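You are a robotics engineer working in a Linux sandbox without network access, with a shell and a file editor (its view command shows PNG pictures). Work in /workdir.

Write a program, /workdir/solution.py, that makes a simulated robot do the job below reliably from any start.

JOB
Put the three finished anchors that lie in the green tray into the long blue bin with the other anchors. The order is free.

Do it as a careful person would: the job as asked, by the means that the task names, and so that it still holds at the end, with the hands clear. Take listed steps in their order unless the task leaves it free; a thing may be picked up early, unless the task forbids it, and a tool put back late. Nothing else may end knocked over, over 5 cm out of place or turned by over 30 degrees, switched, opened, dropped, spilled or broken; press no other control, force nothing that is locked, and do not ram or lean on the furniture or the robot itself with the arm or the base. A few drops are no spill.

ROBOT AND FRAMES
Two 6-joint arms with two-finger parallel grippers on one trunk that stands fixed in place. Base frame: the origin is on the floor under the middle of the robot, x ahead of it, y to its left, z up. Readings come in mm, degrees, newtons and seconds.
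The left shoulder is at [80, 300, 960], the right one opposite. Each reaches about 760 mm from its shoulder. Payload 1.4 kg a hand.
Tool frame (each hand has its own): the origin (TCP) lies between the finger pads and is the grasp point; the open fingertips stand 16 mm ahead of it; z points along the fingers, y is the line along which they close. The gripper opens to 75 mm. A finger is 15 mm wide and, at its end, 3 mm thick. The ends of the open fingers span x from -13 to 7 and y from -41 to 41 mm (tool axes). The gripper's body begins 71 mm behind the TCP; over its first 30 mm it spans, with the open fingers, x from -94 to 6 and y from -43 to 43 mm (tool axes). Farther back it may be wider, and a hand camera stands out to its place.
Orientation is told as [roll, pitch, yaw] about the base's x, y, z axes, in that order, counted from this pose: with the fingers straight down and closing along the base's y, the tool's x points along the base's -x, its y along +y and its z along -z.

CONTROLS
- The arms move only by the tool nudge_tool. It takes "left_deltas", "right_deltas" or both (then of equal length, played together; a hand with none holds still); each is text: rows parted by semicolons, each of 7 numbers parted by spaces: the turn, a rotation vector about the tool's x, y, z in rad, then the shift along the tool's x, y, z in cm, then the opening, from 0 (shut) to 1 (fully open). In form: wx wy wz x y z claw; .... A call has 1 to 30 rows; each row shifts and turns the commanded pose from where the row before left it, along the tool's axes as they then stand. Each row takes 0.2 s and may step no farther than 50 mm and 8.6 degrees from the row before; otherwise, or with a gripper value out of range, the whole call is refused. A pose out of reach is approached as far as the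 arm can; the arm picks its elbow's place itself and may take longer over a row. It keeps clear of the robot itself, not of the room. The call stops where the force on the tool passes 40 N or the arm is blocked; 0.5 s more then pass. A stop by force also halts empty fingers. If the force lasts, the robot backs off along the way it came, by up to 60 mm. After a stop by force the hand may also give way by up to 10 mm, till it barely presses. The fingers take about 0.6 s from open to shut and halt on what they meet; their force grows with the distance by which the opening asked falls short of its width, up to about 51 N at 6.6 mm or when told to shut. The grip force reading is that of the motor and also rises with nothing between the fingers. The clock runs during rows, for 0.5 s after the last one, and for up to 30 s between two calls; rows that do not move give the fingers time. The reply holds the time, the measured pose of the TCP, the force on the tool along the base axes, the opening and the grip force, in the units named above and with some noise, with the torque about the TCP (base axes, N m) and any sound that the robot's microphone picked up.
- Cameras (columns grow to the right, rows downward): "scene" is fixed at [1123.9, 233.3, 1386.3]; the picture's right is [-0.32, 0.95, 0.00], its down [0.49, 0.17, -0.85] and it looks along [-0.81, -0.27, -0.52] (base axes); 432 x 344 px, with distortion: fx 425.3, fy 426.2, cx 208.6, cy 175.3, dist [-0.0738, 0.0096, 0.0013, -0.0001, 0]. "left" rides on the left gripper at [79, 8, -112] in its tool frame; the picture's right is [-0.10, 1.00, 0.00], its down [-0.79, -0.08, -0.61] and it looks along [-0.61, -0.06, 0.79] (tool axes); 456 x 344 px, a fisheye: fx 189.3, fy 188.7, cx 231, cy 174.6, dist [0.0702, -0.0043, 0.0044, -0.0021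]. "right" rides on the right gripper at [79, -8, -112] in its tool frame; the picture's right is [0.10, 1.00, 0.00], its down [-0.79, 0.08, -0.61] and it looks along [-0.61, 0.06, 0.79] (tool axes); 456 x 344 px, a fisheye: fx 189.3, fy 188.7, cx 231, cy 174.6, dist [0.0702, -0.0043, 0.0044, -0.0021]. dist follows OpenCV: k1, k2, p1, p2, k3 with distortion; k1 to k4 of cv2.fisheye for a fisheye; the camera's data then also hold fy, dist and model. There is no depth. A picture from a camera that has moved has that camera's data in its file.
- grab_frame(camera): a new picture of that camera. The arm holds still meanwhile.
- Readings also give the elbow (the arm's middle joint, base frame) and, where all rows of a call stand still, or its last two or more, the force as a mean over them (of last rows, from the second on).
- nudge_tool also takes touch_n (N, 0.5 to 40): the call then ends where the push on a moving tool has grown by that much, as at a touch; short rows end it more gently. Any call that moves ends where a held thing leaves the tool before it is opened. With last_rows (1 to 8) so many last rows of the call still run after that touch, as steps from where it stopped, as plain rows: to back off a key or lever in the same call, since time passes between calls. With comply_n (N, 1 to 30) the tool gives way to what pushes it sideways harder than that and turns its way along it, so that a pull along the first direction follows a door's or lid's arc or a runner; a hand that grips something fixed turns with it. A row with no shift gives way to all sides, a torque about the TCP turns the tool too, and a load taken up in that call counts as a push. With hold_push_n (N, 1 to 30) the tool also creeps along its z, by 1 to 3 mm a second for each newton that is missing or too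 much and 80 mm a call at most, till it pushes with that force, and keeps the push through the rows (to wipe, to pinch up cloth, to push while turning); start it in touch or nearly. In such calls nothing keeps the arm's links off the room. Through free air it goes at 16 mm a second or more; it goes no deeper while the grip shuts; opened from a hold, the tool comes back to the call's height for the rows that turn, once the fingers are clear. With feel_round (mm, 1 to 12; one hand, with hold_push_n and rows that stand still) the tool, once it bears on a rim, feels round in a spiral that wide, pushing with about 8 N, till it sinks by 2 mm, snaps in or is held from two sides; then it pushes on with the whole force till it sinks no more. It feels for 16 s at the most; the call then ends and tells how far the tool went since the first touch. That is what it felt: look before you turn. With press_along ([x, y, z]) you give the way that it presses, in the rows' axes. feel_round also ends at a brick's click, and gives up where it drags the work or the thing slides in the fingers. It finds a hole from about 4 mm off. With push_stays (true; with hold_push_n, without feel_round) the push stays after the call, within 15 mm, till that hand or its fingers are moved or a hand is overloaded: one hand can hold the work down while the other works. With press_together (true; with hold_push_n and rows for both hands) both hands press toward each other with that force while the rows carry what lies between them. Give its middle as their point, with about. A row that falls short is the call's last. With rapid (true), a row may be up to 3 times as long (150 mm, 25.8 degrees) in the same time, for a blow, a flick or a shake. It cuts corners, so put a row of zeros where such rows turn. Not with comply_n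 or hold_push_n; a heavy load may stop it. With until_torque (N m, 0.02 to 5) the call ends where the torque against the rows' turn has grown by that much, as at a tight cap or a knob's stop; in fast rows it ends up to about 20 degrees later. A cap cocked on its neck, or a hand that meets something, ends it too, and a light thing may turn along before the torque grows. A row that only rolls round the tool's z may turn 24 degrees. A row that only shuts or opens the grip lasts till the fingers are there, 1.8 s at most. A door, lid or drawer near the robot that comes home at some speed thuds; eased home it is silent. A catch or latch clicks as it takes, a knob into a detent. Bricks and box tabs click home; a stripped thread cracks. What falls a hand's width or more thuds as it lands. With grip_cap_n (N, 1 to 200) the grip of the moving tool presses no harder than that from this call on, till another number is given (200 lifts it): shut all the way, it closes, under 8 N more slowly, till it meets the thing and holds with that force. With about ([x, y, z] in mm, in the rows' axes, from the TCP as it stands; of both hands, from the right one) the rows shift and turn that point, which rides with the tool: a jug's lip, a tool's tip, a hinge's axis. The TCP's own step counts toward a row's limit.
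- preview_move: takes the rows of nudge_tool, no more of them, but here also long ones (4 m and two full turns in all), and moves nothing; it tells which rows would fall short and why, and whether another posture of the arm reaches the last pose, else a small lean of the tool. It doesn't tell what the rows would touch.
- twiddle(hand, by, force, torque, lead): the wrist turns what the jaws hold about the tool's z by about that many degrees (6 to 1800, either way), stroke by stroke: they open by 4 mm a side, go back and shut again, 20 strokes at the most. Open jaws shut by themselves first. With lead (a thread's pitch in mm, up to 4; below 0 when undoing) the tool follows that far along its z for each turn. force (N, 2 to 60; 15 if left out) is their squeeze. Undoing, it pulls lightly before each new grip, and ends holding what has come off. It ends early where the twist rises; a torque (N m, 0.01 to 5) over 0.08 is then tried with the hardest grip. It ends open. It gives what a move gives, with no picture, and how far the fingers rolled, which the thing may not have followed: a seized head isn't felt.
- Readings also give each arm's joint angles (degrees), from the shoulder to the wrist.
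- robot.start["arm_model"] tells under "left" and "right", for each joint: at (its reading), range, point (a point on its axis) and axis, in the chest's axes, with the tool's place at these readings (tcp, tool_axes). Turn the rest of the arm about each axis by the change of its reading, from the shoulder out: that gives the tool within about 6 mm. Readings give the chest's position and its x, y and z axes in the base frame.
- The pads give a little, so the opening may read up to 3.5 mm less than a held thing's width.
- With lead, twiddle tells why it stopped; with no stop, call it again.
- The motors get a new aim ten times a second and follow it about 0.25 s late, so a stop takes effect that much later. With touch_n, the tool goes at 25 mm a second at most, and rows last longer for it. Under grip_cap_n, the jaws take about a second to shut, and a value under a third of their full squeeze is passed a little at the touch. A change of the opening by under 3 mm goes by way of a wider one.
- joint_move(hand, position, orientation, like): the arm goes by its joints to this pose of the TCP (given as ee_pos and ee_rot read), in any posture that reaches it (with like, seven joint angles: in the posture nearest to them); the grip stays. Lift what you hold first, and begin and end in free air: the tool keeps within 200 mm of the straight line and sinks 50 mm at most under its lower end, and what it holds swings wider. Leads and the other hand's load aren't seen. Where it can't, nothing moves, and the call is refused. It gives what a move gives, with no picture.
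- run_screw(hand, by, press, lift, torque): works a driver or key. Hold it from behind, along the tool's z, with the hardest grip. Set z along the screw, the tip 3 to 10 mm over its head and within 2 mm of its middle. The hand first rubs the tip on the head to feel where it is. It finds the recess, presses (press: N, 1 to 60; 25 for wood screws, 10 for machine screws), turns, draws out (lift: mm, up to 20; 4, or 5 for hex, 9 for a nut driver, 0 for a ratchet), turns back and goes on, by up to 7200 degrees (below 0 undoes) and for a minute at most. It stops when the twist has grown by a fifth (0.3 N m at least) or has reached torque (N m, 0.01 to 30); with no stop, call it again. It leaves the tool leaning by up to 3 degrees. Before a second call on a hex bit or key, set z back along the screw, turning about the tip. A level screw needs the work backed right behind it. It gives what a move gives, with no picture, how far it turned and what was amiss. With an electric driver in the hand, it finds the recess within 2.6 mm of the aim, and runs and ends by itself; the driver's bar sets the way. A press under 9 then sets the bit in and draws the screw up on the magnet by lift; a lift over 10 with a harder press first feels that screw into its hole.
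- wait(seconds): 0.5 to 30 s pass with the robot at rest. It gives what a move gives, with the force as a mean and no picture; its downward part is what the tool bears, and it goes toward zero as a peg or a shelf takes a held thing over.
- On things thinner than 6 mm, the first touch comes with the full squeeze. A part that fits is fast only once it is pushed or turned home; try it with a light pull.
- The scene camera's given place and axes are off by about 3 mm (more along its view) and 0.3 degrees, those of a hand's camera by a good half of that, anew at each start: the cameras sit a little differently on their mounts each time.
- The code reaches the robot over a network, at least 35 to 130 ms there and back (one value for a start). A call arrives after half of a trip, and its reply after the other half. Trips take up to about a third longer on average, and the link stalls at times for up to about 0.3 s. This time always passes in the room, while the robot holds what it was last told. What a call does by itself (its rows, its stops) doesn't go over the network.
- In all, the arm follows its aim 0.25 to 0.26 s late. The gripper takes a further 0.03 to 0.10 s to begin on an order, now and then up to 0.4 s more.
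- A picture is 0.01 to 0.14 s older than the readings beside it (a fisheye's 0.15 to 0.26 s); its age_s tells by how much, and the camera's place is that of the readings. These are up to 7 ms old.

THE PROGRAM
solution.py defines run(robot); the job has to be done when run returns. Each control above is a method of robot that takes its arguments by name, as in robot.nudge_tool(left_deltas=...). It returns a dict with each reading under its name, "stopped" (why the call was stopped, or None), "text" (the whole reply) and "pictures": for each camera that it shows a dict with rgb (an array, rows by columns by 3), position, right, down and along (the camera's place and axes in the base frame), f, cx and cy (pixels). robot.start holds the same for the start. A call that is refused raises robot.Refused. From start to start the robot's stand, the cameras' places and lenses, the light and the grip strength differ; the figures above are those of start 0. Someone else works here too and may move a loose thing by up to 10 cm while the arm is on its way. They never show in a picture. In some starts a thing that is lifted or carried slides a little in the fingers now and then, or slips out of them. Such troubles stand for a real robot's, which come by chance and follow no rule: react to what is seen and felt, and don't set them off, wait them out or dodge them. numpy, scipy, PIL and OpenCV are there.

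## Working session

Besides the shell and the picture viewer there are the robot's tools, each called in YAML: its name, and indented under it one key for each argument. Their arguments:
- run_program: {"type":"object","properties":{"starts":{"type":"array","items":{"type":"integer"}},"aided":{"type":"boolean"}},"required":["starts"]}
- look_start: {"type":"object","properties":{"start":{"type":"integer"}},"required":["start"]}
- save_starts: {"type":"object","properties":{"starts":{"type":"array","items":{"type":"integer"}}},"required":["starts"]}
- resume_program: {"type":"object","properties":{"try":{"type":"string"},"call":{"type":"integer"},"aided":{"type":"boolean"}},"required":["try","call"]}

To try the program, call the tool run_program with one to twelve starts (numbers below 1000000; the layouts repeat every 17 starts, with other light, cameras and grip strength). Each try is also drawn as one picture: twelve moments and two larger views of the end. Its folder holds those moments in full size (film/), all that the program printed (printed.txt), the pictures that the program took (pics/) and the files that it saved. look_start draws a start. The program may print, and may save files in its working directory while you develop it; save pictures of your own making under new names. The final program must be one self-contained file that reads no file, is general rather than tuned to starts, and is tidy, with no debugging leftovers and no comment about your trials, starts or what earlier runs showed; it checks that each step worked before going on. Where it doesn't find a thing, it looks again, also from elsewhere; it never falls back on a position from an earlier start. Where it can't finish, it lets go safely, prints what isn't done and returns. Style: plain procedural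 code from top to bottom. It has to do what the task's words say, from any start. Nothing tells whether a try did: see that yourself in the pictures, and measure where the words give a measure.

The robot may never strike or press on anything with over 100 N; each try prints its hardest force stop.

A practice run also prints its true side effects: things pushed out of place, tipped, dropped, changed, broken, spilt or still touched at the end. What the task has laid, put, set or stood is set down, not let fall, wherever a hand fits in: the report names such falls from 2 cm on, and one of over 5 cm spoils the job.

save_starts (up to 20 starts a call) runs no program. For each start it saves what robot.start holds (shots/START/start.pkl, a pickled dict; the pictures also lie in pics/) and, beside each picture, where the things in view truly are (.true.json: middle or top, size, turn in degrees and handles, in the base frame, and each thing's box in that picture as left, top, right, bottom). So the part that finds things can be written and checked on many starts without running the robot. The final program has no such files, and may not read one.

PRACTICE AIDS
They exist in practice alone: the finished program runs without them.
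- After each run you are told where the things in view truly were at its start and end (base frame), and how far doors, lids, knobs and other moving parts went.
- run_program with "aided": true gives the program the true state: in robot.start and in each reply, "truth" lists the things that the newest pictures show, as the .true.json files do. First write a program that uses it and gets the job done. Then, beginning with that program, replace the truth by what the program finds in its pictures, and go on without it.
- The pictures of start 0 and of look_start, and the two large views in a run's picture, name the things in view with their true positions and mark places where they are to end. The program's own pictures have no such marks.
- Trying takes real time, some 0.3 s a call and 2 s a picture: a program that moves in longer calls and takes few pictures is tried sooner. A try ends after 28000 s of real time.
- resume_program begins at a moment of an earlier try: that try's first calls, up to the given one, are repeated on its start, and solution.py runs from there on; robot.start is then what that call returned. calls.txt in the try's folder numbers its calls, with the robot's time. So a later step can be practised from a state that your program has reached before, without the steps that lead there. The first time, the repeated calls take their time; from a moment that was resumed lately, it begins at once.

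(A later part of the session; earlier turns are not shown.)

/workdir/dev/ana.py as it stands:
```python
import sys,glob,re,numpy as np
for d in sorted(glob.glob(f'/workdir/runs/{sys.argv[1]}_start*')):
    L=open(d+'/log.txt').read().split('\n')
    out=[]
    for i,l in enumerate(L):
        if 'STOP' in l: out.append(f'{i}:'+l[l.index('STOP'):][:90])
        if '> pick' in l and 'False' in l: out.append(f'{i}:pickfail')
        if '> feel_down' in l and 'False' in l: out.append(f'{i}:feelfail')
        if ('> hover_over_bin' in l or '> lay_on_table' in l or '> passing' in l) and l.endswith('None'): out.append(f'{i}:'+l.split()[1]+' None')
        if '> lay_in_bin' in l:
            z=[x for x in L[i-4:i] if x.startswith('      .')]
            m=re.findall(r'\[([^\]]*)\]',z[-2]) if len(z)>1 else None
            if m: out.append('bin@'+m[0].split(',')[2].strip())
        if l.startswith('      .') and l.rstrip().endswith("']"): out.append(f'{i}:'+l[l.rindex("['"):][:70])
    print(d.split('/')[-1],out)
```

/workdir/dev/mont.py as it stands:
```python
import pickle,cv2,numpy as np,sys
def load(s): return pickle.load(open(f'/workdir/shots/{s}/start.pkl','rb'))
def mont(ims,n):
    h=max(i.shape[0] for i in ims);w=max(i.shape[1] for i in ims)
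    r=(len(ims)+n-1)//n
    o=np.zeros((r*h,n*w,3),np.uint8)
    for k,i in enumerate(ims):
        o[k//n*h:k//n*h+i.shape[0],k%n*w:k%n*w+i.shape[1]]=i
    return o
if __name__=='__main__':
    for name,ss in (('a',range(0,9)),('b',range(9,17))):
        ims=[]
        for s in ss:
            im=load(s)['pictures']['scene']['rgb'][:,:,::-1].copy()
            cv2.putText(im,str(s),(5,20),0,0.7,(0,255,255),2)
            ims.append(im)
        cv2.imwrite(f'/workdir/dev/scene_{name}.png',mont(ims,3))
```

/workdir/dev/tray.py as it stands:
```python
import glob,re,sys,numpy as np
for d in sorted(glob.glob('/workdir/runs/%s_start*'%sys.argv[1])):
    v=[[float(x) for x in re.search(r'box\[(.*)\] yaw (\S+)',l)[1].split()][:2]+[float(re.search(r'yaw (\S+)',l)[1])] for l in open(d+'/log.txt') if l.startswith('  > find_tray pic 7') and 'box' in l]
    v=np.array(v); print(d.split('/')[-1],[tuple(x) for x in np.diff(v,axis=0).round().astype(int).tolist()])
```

run_program:
  starts: [115,116,117,118]

```text
start 115: the program ran to its end; ended at 668 s after 559 calls; force stops 0; side effects: check tray was pushed out of place; picture: runs/024_start115/film.png
truly, at the start (base frame, mm): finished anchor middle [513.0, 197.0, 763.0], turned -134.0 degrees; finished anchor middle [552.0, 156.0, 763.0], turned 45.0 degrees; finished anchor middle [590.0, 108.0, 763.0], turned 98.0 degrees; finished anchor middle [515.0, -228.0, 791.0], turned 95.0 degrees; finished anchor middle [469.0, -186.0, 781.0], turned 136.0 degrees; finished anchor middle [512.0, -230.0, 773.0], turned -120.0 degrees; finished anchor middle [487.0, -174.0, 791.0], turned 1.0 degrees; finished anchor middle [529.0, -201.0, 798.0], turned 166.0 degrees; finished anchor middle [553.0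, -245.0, 793.0], turned 6.0 degrees; finished anchor middle [490.0, -184.0, 763.0], turned -131.0 degrees; finished anchor middle [563.0, -228.0, 806.0], turned -134.0 degrees; finished anchor middle [500.0, -157.0, 784.0], turned 60.0 degrees; finished anchor middle [563.0, -236.0, 784.0], turned -164.0 degrees; finished anchor middle [549.0, -179.0, 806.0], turned 52.0 degrees; finished anchor middle [589.0, -299.0, 798.0], turned -146.0 degrees; blue fabric bin middle [574.0, -226.0, 806.0], turned -135.0 degrees
truly, at the end (base frame, mm): finished anchor middle [585.0, -242.0, 818.0], turned 57.0 degrees; finished anchor middle [567.0, -209.0, 808.0], turned -103.0 degrees; finished anchor middle [528.0, -192.0, 801.0], turned -138.0 degrees; finished anchor middle [514.0, -228.0, 790.0], turned 97.0 degrees; finished anchor middle [468.0, -186.0, 781.0], turned 133.0 degrees; finished anchor middle [551.0, -233.0, 804.0], turned 61.0 degrees; finished anchor middle [483.0, -173.0, 788.0], turned 5.0 degrees; finished anchor middle [552.0, -244.0, 792.0], turned 11.0 degrees; finished anchor middle [589.0, -299.0, 798.0], turned -147.0 degrees; finished anchor middle [599.0, -269.0, 808.0], turned 51.0 degrees; finished anchor middle [613.0, -301.0, 789.0], turned -2.0 degrees; blue fabric bin middle [574.0, -226.0, 806.0], turned -135.0 degrees; finished anchor middle [600.0, -267.0, 788.0], turned -133.0 degrees; finished anchor middle [546.0, -179.0, 804.0], turned 55.0 degrees; finished anchor middle [606.0, -250.0, 792.0], turned 92.0 degrees; finished anchor middle [520.0, -145.0, 806.0], turned 90.0 degrees
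Done: 3 anchors set down in the bin, 0 slipped into it.

start 116: the program ran to its end; ended at 567 s after 459 calls; force stops 0; side effects: none; picture: runs/024_start116/film.png
truly, at the start (base frame, mm): finished anchor middle [513.0, 197.0, 763.0], turned -134.0 degrees; finished anchor middle [552.0, 156.0, 763.0], turned 45.0 degrees; finished anchor middle [590.0, 108.0, 763.0], turned 98.0 degrees; finished anchor middle [515.0, -228.0, 791.0], turned 95.0 degrees; finished anchor middle [469.0, -186.0, 781.0], turned 136.0 degrees; finished anchor middle [512.0, -230.0, 773.0], turned -120.0 degrees; finished anchor middle [487.0, -174.0, 791.0], turned 1.0 degrees; finished anchor middle [529.0, -201.0, 798.0], turned 166.0 degrees; finished anchor middle [553.0, -245.0, 793.0], turned 6.0 degrees; finished anchor middle [490.0, -184.0, 763.0], turned -131.0 degrees; finished anchor middle [563.0, -228.0, 806.0], turned -134.0 degrees; finished anchor middle [500.0, -157.0, 784.0], turned 60.0 degrees; finished anchor middle [563.0, -236.0, 784.0], turned -164.0 degrees; finished anchor middle [549.0, -179.0, 806.0], turned 52.0 degrees; finished anchor middle [589.0, -299.0, 798.0], turned -146.0 degrees; blue fabric bin middle [574.0, -226.0, 806.0], turned -135.0 degrees
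truly, at the end (base frame, mm): finished anchor middle [592.0, -245.0, 819.0], turned -126.0 degrees; finished anchor middle [527.0, -181.0, 801.0], turned -94.0 degrees; finished anchor middle [567.0, -210.0, 808.0], turned 140.0 degrees; finished anchor middle [516.0, -230.0, 790.0], turned 101.0 degrees; finished anchor middle [469.0, -187.0, 780.0], turned 106.0 degrees; finished anchor middle [487.0, -175.0, 789.0], turned -3.0 degrees; finished anchor middle [514.0, -201.0, 786.0], turned -151.0 degrees; finished anchor middle [552.0, -244.0, 793.0], turned 10.0 degrees; finished anchor middle [590.0, -302.0, 797.0], turned -146.0 degrees; finished anchor middle [557.0, -226.0, 804.0], turned -135.0 degrees; finished anchor middle [600.0, -270.0, 808.0], turned 52.0 degrees; finished anchor middle [500.0, -159.0, 782.0], turned 52.0 degrees; finished anchor middle [614.0, -302.0, 789.0], turned 2.0 degrees; blue fabric bin middle [575.0, -227.0, 806.0], turned -135.0 degrees; finished anchor middle [601.0, -267.0, 788.0], turned -132.0 degrees; finished anchor middle [549.0, -178.0, 803.0], turned 47.0 degrees
Done: 3 anchors set down in the bin, 0 slipped into it.

start 117: the program ran to its end; ended at 575 s after 488 calls; force stops 0; side effects: none; picture: runs/024_start117/film.png
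truly, at the start (base frame, mm): finished anchor middle [513.0, 197.0, 763.0], turned -134.0 degrees; finished anchor middle [552.0, 156.0, 763.0], turned 45.0 degrees; finished anchor middle [590.0, 108.0, 763.0], turned 98.0 degrees; finished anchor middle [469.0, -186.0, 781.0], turned 136.0 degrees; finished anchor middle [515.0, -228.0, 791.0], turned 95.0 degrees; finished anchor middle [512.0, -230.0, 773.0], turned -120.0 degrees; finished anchor middle [487.0, -174.0, 791.0], turned 1.0 degrees; finished anchor middle [529.0, -201.0, 798.0], turned 166.0 degrees; finished anchor middle [553.0, -245.0, 793.0], turned 6.0 degrees; finished anchor middle [490.0, -184.0, 763.0], turned -131.0 degrees; finished anchor middle [563.0, -228.0, 806.0], turned -134.0 degrees; finished anchor middle [551.0, -246.0, 763.0], turned -122.0 degrees; finished anchor middle [500.0, -157.0, 784.0], turned 60.0 degrees; finished anchor middle [563.0, -236.0, 784.0], turned -164.0 degrees; finished anchor middle [549.0, -179.0, 806.0], turned 52.0 degrees; finished anchor middle [489.0, -139.0, 777.0], turned -48.0 degrees
truly, at the end (base frame, mm): finished anchor middle [590.0, -246.0, 819.0], turned 58.0 degrees; finished anchor middle [566.0, -213.0, 809.0], turned -86.0 degrees; finished anchor middle [527.0, -207.0, 804.0], turned 111.0 degrees; finished anchor middle [515.0, -228.0, 790.0], turned 96.0 degrees; finished anchor middle [468.0, -186.0, 781.0], turned 141.0 degrees; finished anchor middle [512.0, -230.0, 773.0], turned -120.0 degrees; finished anchor middle [555.0, -235.0, 805.0], turned -115.0 degrees; finished anchor middle [484.0, -174.0, 789.0], turned -1.0 degrees; finished anchor middle [553.0, -244.0, 792.0], turned 5.0 degrees; finished anchor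 middle [589.0, -300.0, 798.0], turned -145.0 degrees; finished anchor middle [531.0, -199.0, 790.0], turned 173.0 degrees; finished anchor middle [585.0, -293.0, 763.0], turned -123.0 degrees; finished anchor middle [599.0, -270.0, 808.0], turned 53.0 degrees; finished anchor middle [499.0, -157.0, 783.0], turned 58.0 degrees; finished anchor middle [613.0, -301.0, 789.0], turned -2.0 degrees; blue fabric bin middle [574.0, -226.0, 806.0], turned -135.0 degrees
Done: 3 anchors set down in the bin, 0 slipped into it.

start 118: the program ran to its end; ended at 580 s after 483 calls; force stops 0; side effects: none; picture: runs/024_start118/film.png
truly, at the start (base frame, mm): finished anchor middle [513.0, 197.0, 763.0], turned -134.0 degrees; finished anchor middle [552.0, 156.0, 763.0], turned 45.0 degrees; finished anchor middle [590.0, 108.0, 763.0], turned 98.0 degrees; finished anchor middle [515.0, -228.0, 791.0], turned 95.0 degrees; finished anchor middle [469.0, -186.0, 781.0], turned 136.0 degrees; finished anchor middle [487.0, -174.0, 791.0], turned 1.0 degrees; finished anchor middle [529.0, -201.0, 798.0], turned 166.0 degrees; finished anchor middle [553.0, -245.0, 793.0], turned 6.0 degrees; finished anchor middle [563.0, -228.0, 806.0], turned -134.0 degrees; finished anchor middle [589.0, -299.0, 798.0], turned -146.0 degrees; blue fabric bin middle [574.0, -226.0, 806.0], turned -135.0 degrees; finished anchor middle [525.0, -141.0, 805.0], turned 72.0 degrees; finished anchor middle [599.0, -269.0, 809.0], turned 52.0 degrees; finished anchor middle [599.0, -266.0, 788.0], turned -133.0 degrees; finished anchor middle [612.0, -301.0, 789.0], turned -1.0 degrees; green checking tray middle [552.0, 156.0, 758.0], turned -135.0 degrees
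truly, at the end (base frame, mm): finished anchor middle [520.0, -186.0, 806.0], turned 73.0 degrees; finished anchor middle [516.0, -211.0, 793.0], turned 84.0 degrees; finished anchor middle [517.0, -231.0, 789.0], turned 103.0 degrees; finished anchor middle [471.0, -188.0, 781.0], turned 114.0 degrees; finished anchor middle [485.0, -175.0, 786.0], turned 5.0 degrees; finished anchor middle [555.0, -244.0, 792.0], turned 14.0 degrees; finished anchor middle [594.0, -303.0, 788.0], turned -166.0 degrees; finished anchor middle [562.0, -228.0, 799.0], turned -153.0 degrees; finished anchor middle [598.0, -278.0, 799.0], turned 8.0 degrees; blue fabric bin middle [578.0, -228.0, 806.0], turned -135.0 degrees; finished anchor middle [620.0, -308.0, 791.0], turned -24.0 degrees; finished anchor middle [533.0, -139.0, 805.0], turned -132.0 degrees; green checking tray middle [544.0, 157.0, 758.0], turned -134.0 degrees; red box lid middle [717.0, -454.0, 819.0], turned -138.0 degrees; red gift box middle [717.0, -454.0, 791.0], turned -138.0 degrees; steel sleeve middle [621.0, -155.0, 757.0], turned 33.0 degrees
Done: 3 anchors set down in the bin, 0 slipped into it.
```

```bash
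cd /workdir/dev && python ana.py 024; python tray.py 024; for s in 115 118; do echo == $s; grep -n 'PLAN\|DROP\|FALSE\|> pick\|> survey\|> hover\|> find_tray' ../runs/024_start$s/log.txt | cut -c1-150; done
```

```text
024_start115 ['26:pickfail', "140:['heard: thud']", '143:hover_over_bin None', 'bin@911.7', '206:lay_on_table None', '292:pickfail', '339:pickfail', 'bin@901.4', '491:hover_over_bin None', 'bin@901.8', '581:pickfail', '708:hover_over_bin None', '718:hover_over_bin None', '746:lay_on_table None', 'bin@900.0']
024_start116 ['26:pickfail', "146:['heard: thud']", '149:hover_over_bin None', 'bin@904.1', '209:lay_on_table None', '299:pickfail', 'bin@902.7', '589:hover_over_bin None', 'bin@904.9', 'bin@902.3']
024_start117 ['33:pickfail', "160:['heard: thud']", '163:hover_over_bin None', 'bin@910.1', '221:lay_on_table None', '311:pickfail', 'bin@894.9', '539:hover_over_bin None', '552:hover_over_bin None', 'bin@894.5', 'bin@897.8']
024_start118 ['26:pickfail', "148:['heard: thud']", '151:hover_over_bin None', 'bin@907.5', '248:lay_on_table None', 'bin@837.1', '538:hover_over_bin None', 'bin@899.9', 'bin@831.3']
024_start115 [(0, 0, 0), (10, 5, 0), (0, 0, 0), (0, 0, 0), (1, 1, 0), (0, 0, 0), (0, 0, 0), (1, 1, 0), (-91, -110, 48), (0, 0, 0)]
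024_start116 [(0, 0, 0), (3, 4, 0), (1, 2, 0), (1, 1, 0), (0, 0, 0), (0, 0, 0), (0, 0, 0)]
024_start117 [(0, 0, 0), (0, 0, 0), (1, -2, 0), (-1, 1, 0), (0, 0, 0), (0, 0, 0), (0, 0, 0), (0, 0, 0)]
024_start118 [(0, 0, 0), (2, -6, 1), (6, -2, 0), (1, 0, 0), (-4, 7, 0), (0, 0, 0)]
== 115
1:PLAN [('lay_in_bin', 'right', 0.3), ('lay_on_table', 'left', 0.3)]
5:  > find_tray pic -> box[546.5 148.9 737. ] yaw -45 lean 0.0
10:  > find_tray pic 730.7 -> box[548.7 150.2 741.9] yaw -45 lean 0.0
14:  > survey  -> [<[584.8 100.  741.7] y20 l75 s0.92> <[509.1 190.6 741.7] y-44 l80 s0.92> <[548.5 148.9 741.7] y45 l75 s0.89>]
20:FALSE ANCHOR [510.4  90.8 741.7]
27:  > pick  left <[510.4  90.8 741.7] y20 l80 s1.00> -> False
33:  > find_tray pic 730.7 -> box[548.8 150.2 741.9] yaw -45 lean 0.0
37:  > survey  -> [<[584.3  99.8 741.7] y20 l74 s0.93> <[509.2 190.6 741.7] y-44 l80 s0.91> <[548.8 149.3 741.7] y45 l76 s0.90>]
73:  > pick  left <[584.3  99.8 741.7] y20 l74 s0.93> -> True
133:  > pick  right <[375.6  -5.4 779.5] y-4 l74 s0.94> -> True
143:DROP right 0.3 [430.8 -38.9 912. ]
144:  > hover_over_bin  -> None
149:  > find_tray pic 754.3 -> box[558.7 155.2 765.5] yaw -45 lean 0.0
154:  > survey  -> [<[508.8 191.  741.7] y-44 l78 s0.92> <[550.2 147.7 741.7] y45 l76 s0.90> <[410.1 -74.3 741.7] y-21 l75 s0.61>]
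198:  > pick  left <[508.8 191.  741.7] y-44 l78 s0.92> -> True
203:DROP left 0.3 [483.2 137.5 826.1]
212:  > find_tray pic 754.3 -> box[558.9 154.8 765.5] yaw -45 lean 0.0
217:  > survey  -> [<[550.  147.3 741.7] y45 l77 s0.94> <[478.8 136.1 741.7] y-31 l73 s0.75> <[409.7 -74.7 741.7] y-21 l77 s0.60>]
257:  > pick  left <[550.  147.3 741.7] y45 l77 s0.94> -> True
286:FALSE ANCHOR [331.9   4.  774.3]
293:  > pick  right <[331.9   4.  774.3] y0 l80 s1.00> -> False
299:  > find_tray pic 754.3 -> box[558.6 155.  765.5] yaw -45 lean 0.0
304:  > survey  -> [<[479.3 135.9 741.7] y-33 l73 s0.79> <[410.1 -74.4 741.7] y-21 l75 s0.59> <[409.6  23.6 741.7] y2 l82 s0.58>]
340:  > pick  left <[479.3 135.9 741.7] y-33 l73 s0.79> -> False
346:  > find_tray pic 754.3 -> box[559.6 155.8 765.5] yaw -45 lean 0.0
351:  > survey  -> [<[479.7 132.6 741.7] y-30 l75 s0.67> <[410.6 -74.5 741.7] y-21 l75 s0.64> <[410.1  24.2 741.7] y2 l82 s0.58>]
389:  > pick  right <[410.6 -74.5 741.7] y-21 l75 s0.64> -> True
404:  > hover_over_bin  -> 861.6
436:  > find_tray pic 754.3 -> box[559.7 156.1 765.5] yaw -45 lean 0.0
441:  > survey  -> [<[479.3 133.6 741.7] y-32 l75 s0.70> <[409.6  23.9 741.7] y2 l81 s0.62>]
479:  > pick  right <[409.6  23.9 741.7] y2 l81 s0.62> -> True
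483:FALSE BIN [ 508.6 -264.2  863.3]
492:  > hover_over_bin  -> None
504:  > hover_over_bin  -> 863.7
539:  > find_tray pic 754.3 -> box[559.7 155.9 765.5] yaw -45 lean 0.0
543:  > survey  -> [<[491.2 137.6 765.3] y-31 l75 s0.70>]
582:  > pick  left <[491.2 137.6 765.3] y-31 l75 s0.70> -> False
588:  > find_tray pic 754.3 -> box[560.7 157.1 765.5] yaw -45 lean 0.0
592:  > survey  -> [<[491.3 137.2 765.3] y-31 l74 s0.72>]
636:  > pick  left <[491.3 137.2 765.3] y-31 l74 s0.72> -> True
697:  > pick  right <[416.6  -5.8 766.1] y-4 l77 s0.93> -> True
709:  > hover_over_bin  -> None
719:  > hover_over_bin  -> None
752:  > find_tray pic 754.3 -> box[469.5  46.8 765.5] yaw 3 lean 0.0
756:  > survey  -> [<[517.7  75.4 765.3] y-74 l80 s0.92>]
795:  > pick  left <[517.7  75.4 765.3] y-74 l80 s0.92> -> True
862:  > pick  right <[ 365.5 -106.2  773. ] y-3 l77 s0.96> -> True
876:  > hover_over_bin  -> 861.1
905:  > find_tray pic 754.3 -> box[469.3  46.9 765.5] yaw 3 lean 0.0
909:  > survey  -> []
== 118
1:PLAN [('lay_in_bin', 'right', 0.45), ('lay_on_table', 'left', 0.1)]
5:  > find_tray pic -> box[552.8 155.9 754.6] yaw -45 lean 0.0
10:  > find_tray pic 743.4 -> box[553.  156.  754.6] yaw -45 lean 0.0
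14:  > survey  -> [<[586.7 106.9 754.4] y19 l77 s0.92> <[512.5 198.4 754.4] y-40 l86 s0.92> <[552.  156.1 754.4] y36 l82 s0.83>]
20:FALSE ANCHOR [536.9 269.3 754.4]
27:  > pick  left <[536.9 269.3 754.4] y-40 l80 s1.00> -> False
32:  > find_tray pic 743.4 -> box[552.8 155.9 754.6] yaw -45 lean 0.0
36:  > survey  -> [<[587.  107.  754.4] y19 l77 s0.93> <[512.4 198.7 754.4] y-40 l86 s0.92> <[551.8 156.  754.4] y36 l82 s0.83>]
75:  > pick  left <[512.4 198.7 754.4] y-40 l86 s0.92> -> True
140:  > pick  right <[407.5  -6.6 767.3] y-1 l78 s0.97> -> True
151:DROP right 0.45 [460.2 -72.9 907.5]
152:  > hover_over_bin  -> None
157:  > find_tray pic 748.6 -> box[555.1 149.4 759.8] yaw -44 lean 0.0
162:  > survey  -> [<[584.7 103.2 754.4] y21 l78 s0.95> <[546.7 152.8 754.4] y36 l82 s0.80>]
241:  > pick  left <[584.7 103.2 754.4] y21 l78 s0.95> -> True
246:DROP left 0.1 [561.6  87.4 824.2]
254:  > find_tray pic 754.7 -> box[560.9 147.6 765.9] yaw -44 lean 0.0
259:  > survey  -> [<[539.5  99.6 754.4] y15 l76 s0.92> <[546.7 152.8 754.4] y36 l81 s0.80>]
301:  > pick  left <[546.7 152.8 754.4] y36 l81 s0.80> -> True
330:FALSE ANCHOR [434.6  68.4 772.1]
371:  > pick  right <[434.6  68.4 772.1] y0 l80 s1.00> -> True
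385:  > hover_over_bin  -> 859.7
414:  > find_tray pic 754.7 -> box[561.5 147.8 765.9] yaw -44 lean 0.0
419:  > survey  -> [<[540.   99.7 754.4] y15 l75 s0.94>]
460:  > pick  left <[540.   99.7 754.4] y15 l75 s0.94> -> True
526:  > pick  right <[404.8  -3.4 772.6] y-7 l79 s0.94> -> True
530:FALSE BIN [ 513.4 -263.3  863.7]
539:  > hover_over_bin  -> None
552:  > hover_over_bin  -> 860.2
584:  > find_tray pic 754.7 -> box[558.  154.5 765.9] yaw -44 lean 0.0
593:  > survey  -> [<[442.1 -93.2 754.4] y-8 l79 s0.68>]
639:  > pick  left <[442.1 -93.2 754.4] y-8 l79 s0.68> -> True
703:  > pick  right <[420.8  -7.1 779. ] y1 l74 s0.92> -> True
718:  > hover_over_bin  -> 859.3
747:  > find_tray pic 754.7 -> box[558.  154.4 765.9] yaw -44 lean 0.0
751:  > survey  -> []
```

```bash
cd /workdir/dev && sed -n '5,12p;697,750p' ../runs/024_start115/log.txt | cut -c1-175 | sed 's/      \. //' | awk 'NR<48 || NR>56'; grep -h 'fit_rim.*\[40 40 8\]' ../runs/02[34]_*/log.txt | sed 's/.*pic //' | head -8
```

```text
  > find_tray pic -> box[546.5 148.9 737. ] yaw -45 lean 0.0
  > fit_rim pic box[ 568.6 -242.4  834.8] yaw -46 lean 0.0 [40 40 15] -> box[ 574.9 -234.4  844.7] yaw -45 lean 0.0
  > find_bin pic 725.8 -> box[ 574.9 -234.4  844.7] yaw -45 lean 0.0
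== survey 
    pic 1 scene
  > find_tray pic 730.7 -> box[548.7 150.2 741.9] yaw -45 lean 0.0
  > fit_rim pic box[ 571.8 -237.5  839.7] yaw -46 lean 0.0 [40 40 0.1] -> box[ 572.4 -236.7  839.7] yaw -45 lean 0.0
  > find_bin pic 730.7 -> box[ 572.4 -236.7  839.7] yaw -45 lean 0.0
  > pick  right <[416.6  -5.8 766.1] y-4 l77 s0.93> -> True
== lay_in_bin 
  > fit_rim pic box[ 583.7 -226.9  863.3] yaw -46 lean 0.0 [40 40 0.1] -> box[ 584.3 -225.7  863.3] yaw -45 lean 0.0
  > find_bin pic 754.3 -> box[ 584.3 -225.7  863.3] yaw -45 lean 0.0
  > bin_posture  7.9 -> [15.0 [-45.0 20 10]]
r 527.0 [394.2, 4.6, 893.7] [-2.8, -7.9, -4.7] F [-1.4, -1.6, -4.6] w 17.1 T -2.16 q 47.8 55.8 aim [402.  11. 915.]  
r 527.8 [393.9, 4.5, 908.4] [-2.6, -8.0, -4.7] F [-5.3, -6.0, -5.9] w 17.1 T -3.01 q 47.6 52.8 aim [402.  11. 928.]  
r 528.6 [394.4, 5.0, 915.2] [-2.4, -8.2, -4.8] F [-1.9, -1.7, -4.3] w 17.1 T -2.02 q 47.6 51.4 aim [402.  11. 932.]  
r 531.2 [522.7, -175.3, 905.8] [10.2, -18.5, -47.9] F [-5.5, -2.3, -4.0] w 17.1 T -2.19 q 36.0 74.2 aim [ 533. -175.  915.]  
    pic 50 right
  > find_bin pic 754.3 -> None
  > fit_rim pic box[ 584.3 -225.7  863.3] yaw -45 lean 0.0 [15 15 8] -> None
  > hover_over_bin  -> None
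    pic 51 scene
  > find_bin pic 754.3 -> None
  > bin_posture  18.8 -> [15.0 [-45.0 20 10]]
r 532.8 [522.5, -176.1, 908.9] [10.1, -18.5, -47.9] F [-2.4, -1.1, -3.5] w 17.1 T -1.78 q 35.9 73.6 aim [ 533. -175.  921.]  
r 533.5 [522.8, -176.0, 911.7] [10.1, -18.5, -47.9] F [-2.1, -0.3, -3.8] w 17.1 T -1.89 q 35.9 72.9 aim [ 533. -175.  925.]  
r 534.3 [528.6, -176.2, 912.8] [11.0, -19.6, -49.1] F [-0.5, 0.3, -2.3] w 17.1 T -1.19 q 35.9 73.0 aim [ 533. -175.  915.]  
    pic 52 right
  > find_bin pic 754.3 -> None
  > fit_rim pic box[ 584.3 -225.7  863.3] yaw -45 lean 0.0 [15 15 8] -> None
  > hover_over_bin  -> None
r 535.5 [528.6, -176.2, 912.8] [11.0, -19.6, -49.1] F [-0.7, -0.6, -1.9] w 17.1 T -1.04 q 35.9 73.0 aim [ 533. -175.  915.]  
  > lay_in_bin  -> None
== lay_on_table  right <[416.6  -5.8 766.1] y-4 l77 s0.93>
r 537.9 [417.3, -12.3, 909.9] [9.4, -20.4, -7.9] F [-3.8, -2.4, -4.2] w 17.1 T -2.12 q 30.1 82.9 aim [417.  -6. 915.]  
r 539.4 [423.6, -3.6, 805.8] [10.3, -21.3, -8.1] F [-1.3, 0.1, 0.3] w 17.1 T -0.14 q 39.0 93.8 aim [417.  -6. 799.]  
r 540.2 [424.0, -4.1, 805.6] [10.4, -21.2, -8.1] F [0.1, -0.6, 1.3] w 19.5 T 0.41 q 39.0 93.8 aim [417.  -6. 799.]  
== feel_down  right 733.7
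r 541.5 [428.1, 1.6, 806.9] [11.9, -22.3, -8.5] F [-3.8, -4.9, 1.1] w 0.0 T -0.36 q 39.0 94.0 aim [417.  -6. 796.]  
r 542.3 [429.0, 2.7, 807.3] [12.2, -22.5, -8.6] F [1.2, 1.0, 0.5] w 0.0 T 0.38 q 39.0 94.0 aim [417.  -6. 793.]  
r 543.1 [429.8, 3.0, 806.3] [12.4, -22.7, -8.7] F [0.8, -0.9, 1.6] w 0.0 T 0.74 q 39.2 94.1 aim [417.  -6. 790.]  
r 543.9 [429.8, 3.0, 803.7] [12.3, -22.6, -8.6] F [-0.1, 0.0, 2.2] w 0.0 T 0.95 q 39.5 94.2 aim [417.  -6. 787.]  
r 544.6 [430.1, 2.9, 800.1] [12.3, -22.6, -8.6] F [0.6, -0.4, 1.9] w 0.0 T 0.88 q 39.9 94.4 aim [417.  -6. 784.]  
r 545.4 [430.0, 3.2, 797.4] [12.3, -22.6, -8.6] F [-0.5, -0.9, 2.3] w 0.0 T 0.87 q 40.2 94.6 aim [417.  -6. 781.]  
r 546.2 [429.9, 3.3, 794.2] [12.3, -22.6, -8.6] F [0.4, -0.7, 2.9] w 0.0 T 1.25 q 40.6 94.8 aim [417.  -6. 778.]  
r 547.0 [430.0, 3.7, 791.0] [12.3, -22.6, -8.6] F [0.4, 1.0, 1.2] w 0.0 T 0.67 q 41.0 94.8 aim [417.  -6. 775.]  
r 547.7 [429.4, 3.1, 787.8] [12.3, -22.6, -8.6] F [1.3, 0.4, 2.3] w 0.0 T 1.25 q 41.3 95.3 aim [417.  -6. 772.]  
r 555.1 [432.8, 7.4, 779.5] [13.3, -23.0, -8.9] F [0.2, -0.3, 1.5] w 43.8 T 0.69 q 42.7 95.2 aim [417.  -6. 765.]  
r 556.5 [426.4, 1.6, 848.9] [11.1, -21.1, -8.1] F [-1.7, -2.8, -3.4] w 43.6 T -1.83 q 35.8 88.6 aim [417.  -6. 849.]  
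  > lay_on_table  right <[416.6  -5.8 766.1] y-4 l77 s0.93> -> None
r 557.7 [426.4, 0.7, 915.7] [11.1, -21.0, -8.0] F [-1.2, -1.8, -3.3] w 43.6 T -1.55 q 32.0 79.0 aim [417.  -6. 915.]  
r 561.7 [311.9, -402.6, 943.4] [0.6, -6.6, -0.3] F [-5.2, 3.6, -2.9] w 43.6 T -0.82 q 4.0 108.0 aim [ 310. -410.  940.]  
== survey 
box[ 493.6 -232.7  863.2] yaw -50 lean 0.0 [40 40 8] -> box[ 497.  -232.9  856.6] yaw -49 lean 0.0
box[ 492.8 -228.2  863.2] yaw -50 lean 0.0 [40 40 8] -> box[ 497.6 -232.5  856.4] yaw -49 lean 0.0
box[ 493.9 -231.2  863.2] yaw -50 lean 0.0 [40 40 8] -> box[ 497.6 -232.9  856.2] yaw -49 lean 0.0
box[ 567.7 -218.9  863.2] yaw -42 lean 0.0 [40 40 8] -> box[ 570.5 -224.3  859.7] yaw -44 lean 0.0
box[ 564.3 -223.4  863.2] yaw -46 lean 0.0 [40 40 8] -> box[ 570.4 -224.9  858.8] yaw -44 lean 0.0
box[ 565.7 -219.1  862.6] yaw -42 lean 0.0 [40 40 8] -> box[ 571.  -225.3  858.5] yaw -43 lean 0.0
box[ 500.3 -227.1  861. ] yaw -46 lean 0.0 [40 40 8] -> box[ 501.9 -233.4  855.1] yaw -48 lean 0.0
box[ 500.9 -228.5  861. ] yaw -46 lean 0.0 [40 40 8] -> box[ 501.4 -232.9  855.8] yaw -48 lean 0.0
```

```bash
cd /workdir/dev && python - <<'E'
import pickle,cv2,numpy as np
from mont import mont
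D=pickle.load(open('../runs/024_start115/D.pkl','rb'))
ims=[]
for k in (41,44,45,46,47,49,50,51,54):
    im=D[k][1]['rgb'][:,:,::-1].copy(); cv2.putText(im,f'{k} {D[k][0]}',(5,20),0,0.6,(0,255,255),2); ims.append(im)
cv2.imwrite('v.png',mont(ims,3))
E
sed -n '626,642p;688,696p' ../runs/024_start115/log.txt | cut -c1-150 | sed 's/      \. //'
```

```text
l 467.5 [484.1, 134.3, 771.8] [0.5, -9.7, -38.4] F [0.9, -0.2, 4.9] w 58.0 T 2.21 q 52.2 76.4 aim [484. 134. 765.]  
l 468.3 [484.0, 134.1, 772.5] [0.5, -9.7, -38.4] F [0.6, 0.0, 1.9] w 58.0 T 0.98 q 52.1 76.4 aim [484. 134. 774.]  
  > feel_down  left 742.7 -> True
    pic 45 left
  > find_bars pic -> [<[484.7 130.1 766.4] y-39 l81 s0.92>]
  > offset_from_hand  left <[484.7 130.1 766.4] y-39 l81 s0.92> -> [3.  2.7]
l 474.3 [484.4, 133.6, 772.7] [0.3, -9.9, -39.2] F [-1.8, -0.3, 1.0] w 17.9 T 0.18 q 52.0 76.4 aim [484. 134. 774.]  
l 475.3 [474.2, 137.2, 797.6] [-0.8, -6.8, -39.0] F [-2.0, 2.4, -4.9] w 17.9 T -2.55 q 50.4 73.4 aim [484. 134. 821.]  
l 476.1 [475.0, 137.5, 813.2] [-0.8, -7.2, -39.0] F [1.8, 0.2, -3.4] w 17.9 T -1.23 q 49.0 72.3 aim [484. 134. 835.]  
l 476.9 [474.7, 137.0, 816.9] [-0.9, -7.0, -39.0] F [4.8, -2.3, -4.1] w 17.8 T -1.01 q 48.8 71.7 aim [484. 134. 839.]  
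  > pick  left <[491.3 137.2 765.3] y-31 l74 s0.72> -> True
== lay_on_table  left <[410.5  -0.3 754.3] y0 l0 s0.00>
l 478.8 [410.7, -2.5, 840.2] [-2.5, -8.7, 0.3] F [-2.6, 3.1, -3.0] w 17.8 T -1.76 q 47.7 68.3 aim [410.  -0. 839.]  
l 479.8 [411.2, -3.3, 800.8] [-2.8, -9.0, 0.4] F [-0.5, -0.2, 0.2] w 17.8 T 0.05 q 50.3 72.9 aim [410.  -0. 796.]  
l 480.6 [410.7, -1.1, 799.5] [-2.3, -8.8, 0.6] F [-5.1, 5.0, -1.0] w 18.6 T -1.49 q 50.4 72.9 aim [410.  -0. 796.]  
== feel_down  left 730.5
l 481.4 [410.0, -1.5, 795.8] [-2.1, -8.6, 0.5] F [-8.0, 6.1, -0.4] w 18.8 T -1.74 q 50.9 72.9 aim [410.  -0. 792.]  
r 516.3 [414.4, 23.0, 775.7] [-0.3, -10.0, -5.4] F [-1.8, -1.2, 2.4] w 43.6 T 0.74 q 57.4 65.3 aim [413.  22. 776.]  
  > feel_down  right 730.0 -> True
    pic 49 right
  > find_bars pic -> [<[416.7  15.  769.7] y-11 l87 s0.86>]
  > offset_from_hand  right <[416.7  15.  769.7] y-11 l87 s0.86> -> [3.9 7.3]
r 522.3 [414.1, 22.8, 774.8] [-0.3, -10.1, -5.1] F [-3.8, -2.3, 0.9] w 17.3 T -0.28 q 57.4 65.4 aim [413.  22. 776.]  
r 523.3 [406.2, 16.1, 799.3] [-2.7, -7.9, -4.8] F [1.5, 0.4, -4.6] w 17.1 T -1.83 q 56.3 61.9 aim [413.  22. 823.]  
r 524.1 [405.5, 15.2, 815.5] [-2.7, -7.9, -4.7] F [1.3, -0.6, -4.2] w 17.1 T -1.83 q 55.0 60.5 aim [413.  22. 837.]  
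r 524.9 [405.8, 15.7, 819.9] [-2.8, -7.9, -4.7] F [0.1, -0.2, -4.0] w 17.1 T -1.87 q 55.0 59.6 aim [413.  22. 841.]  
```

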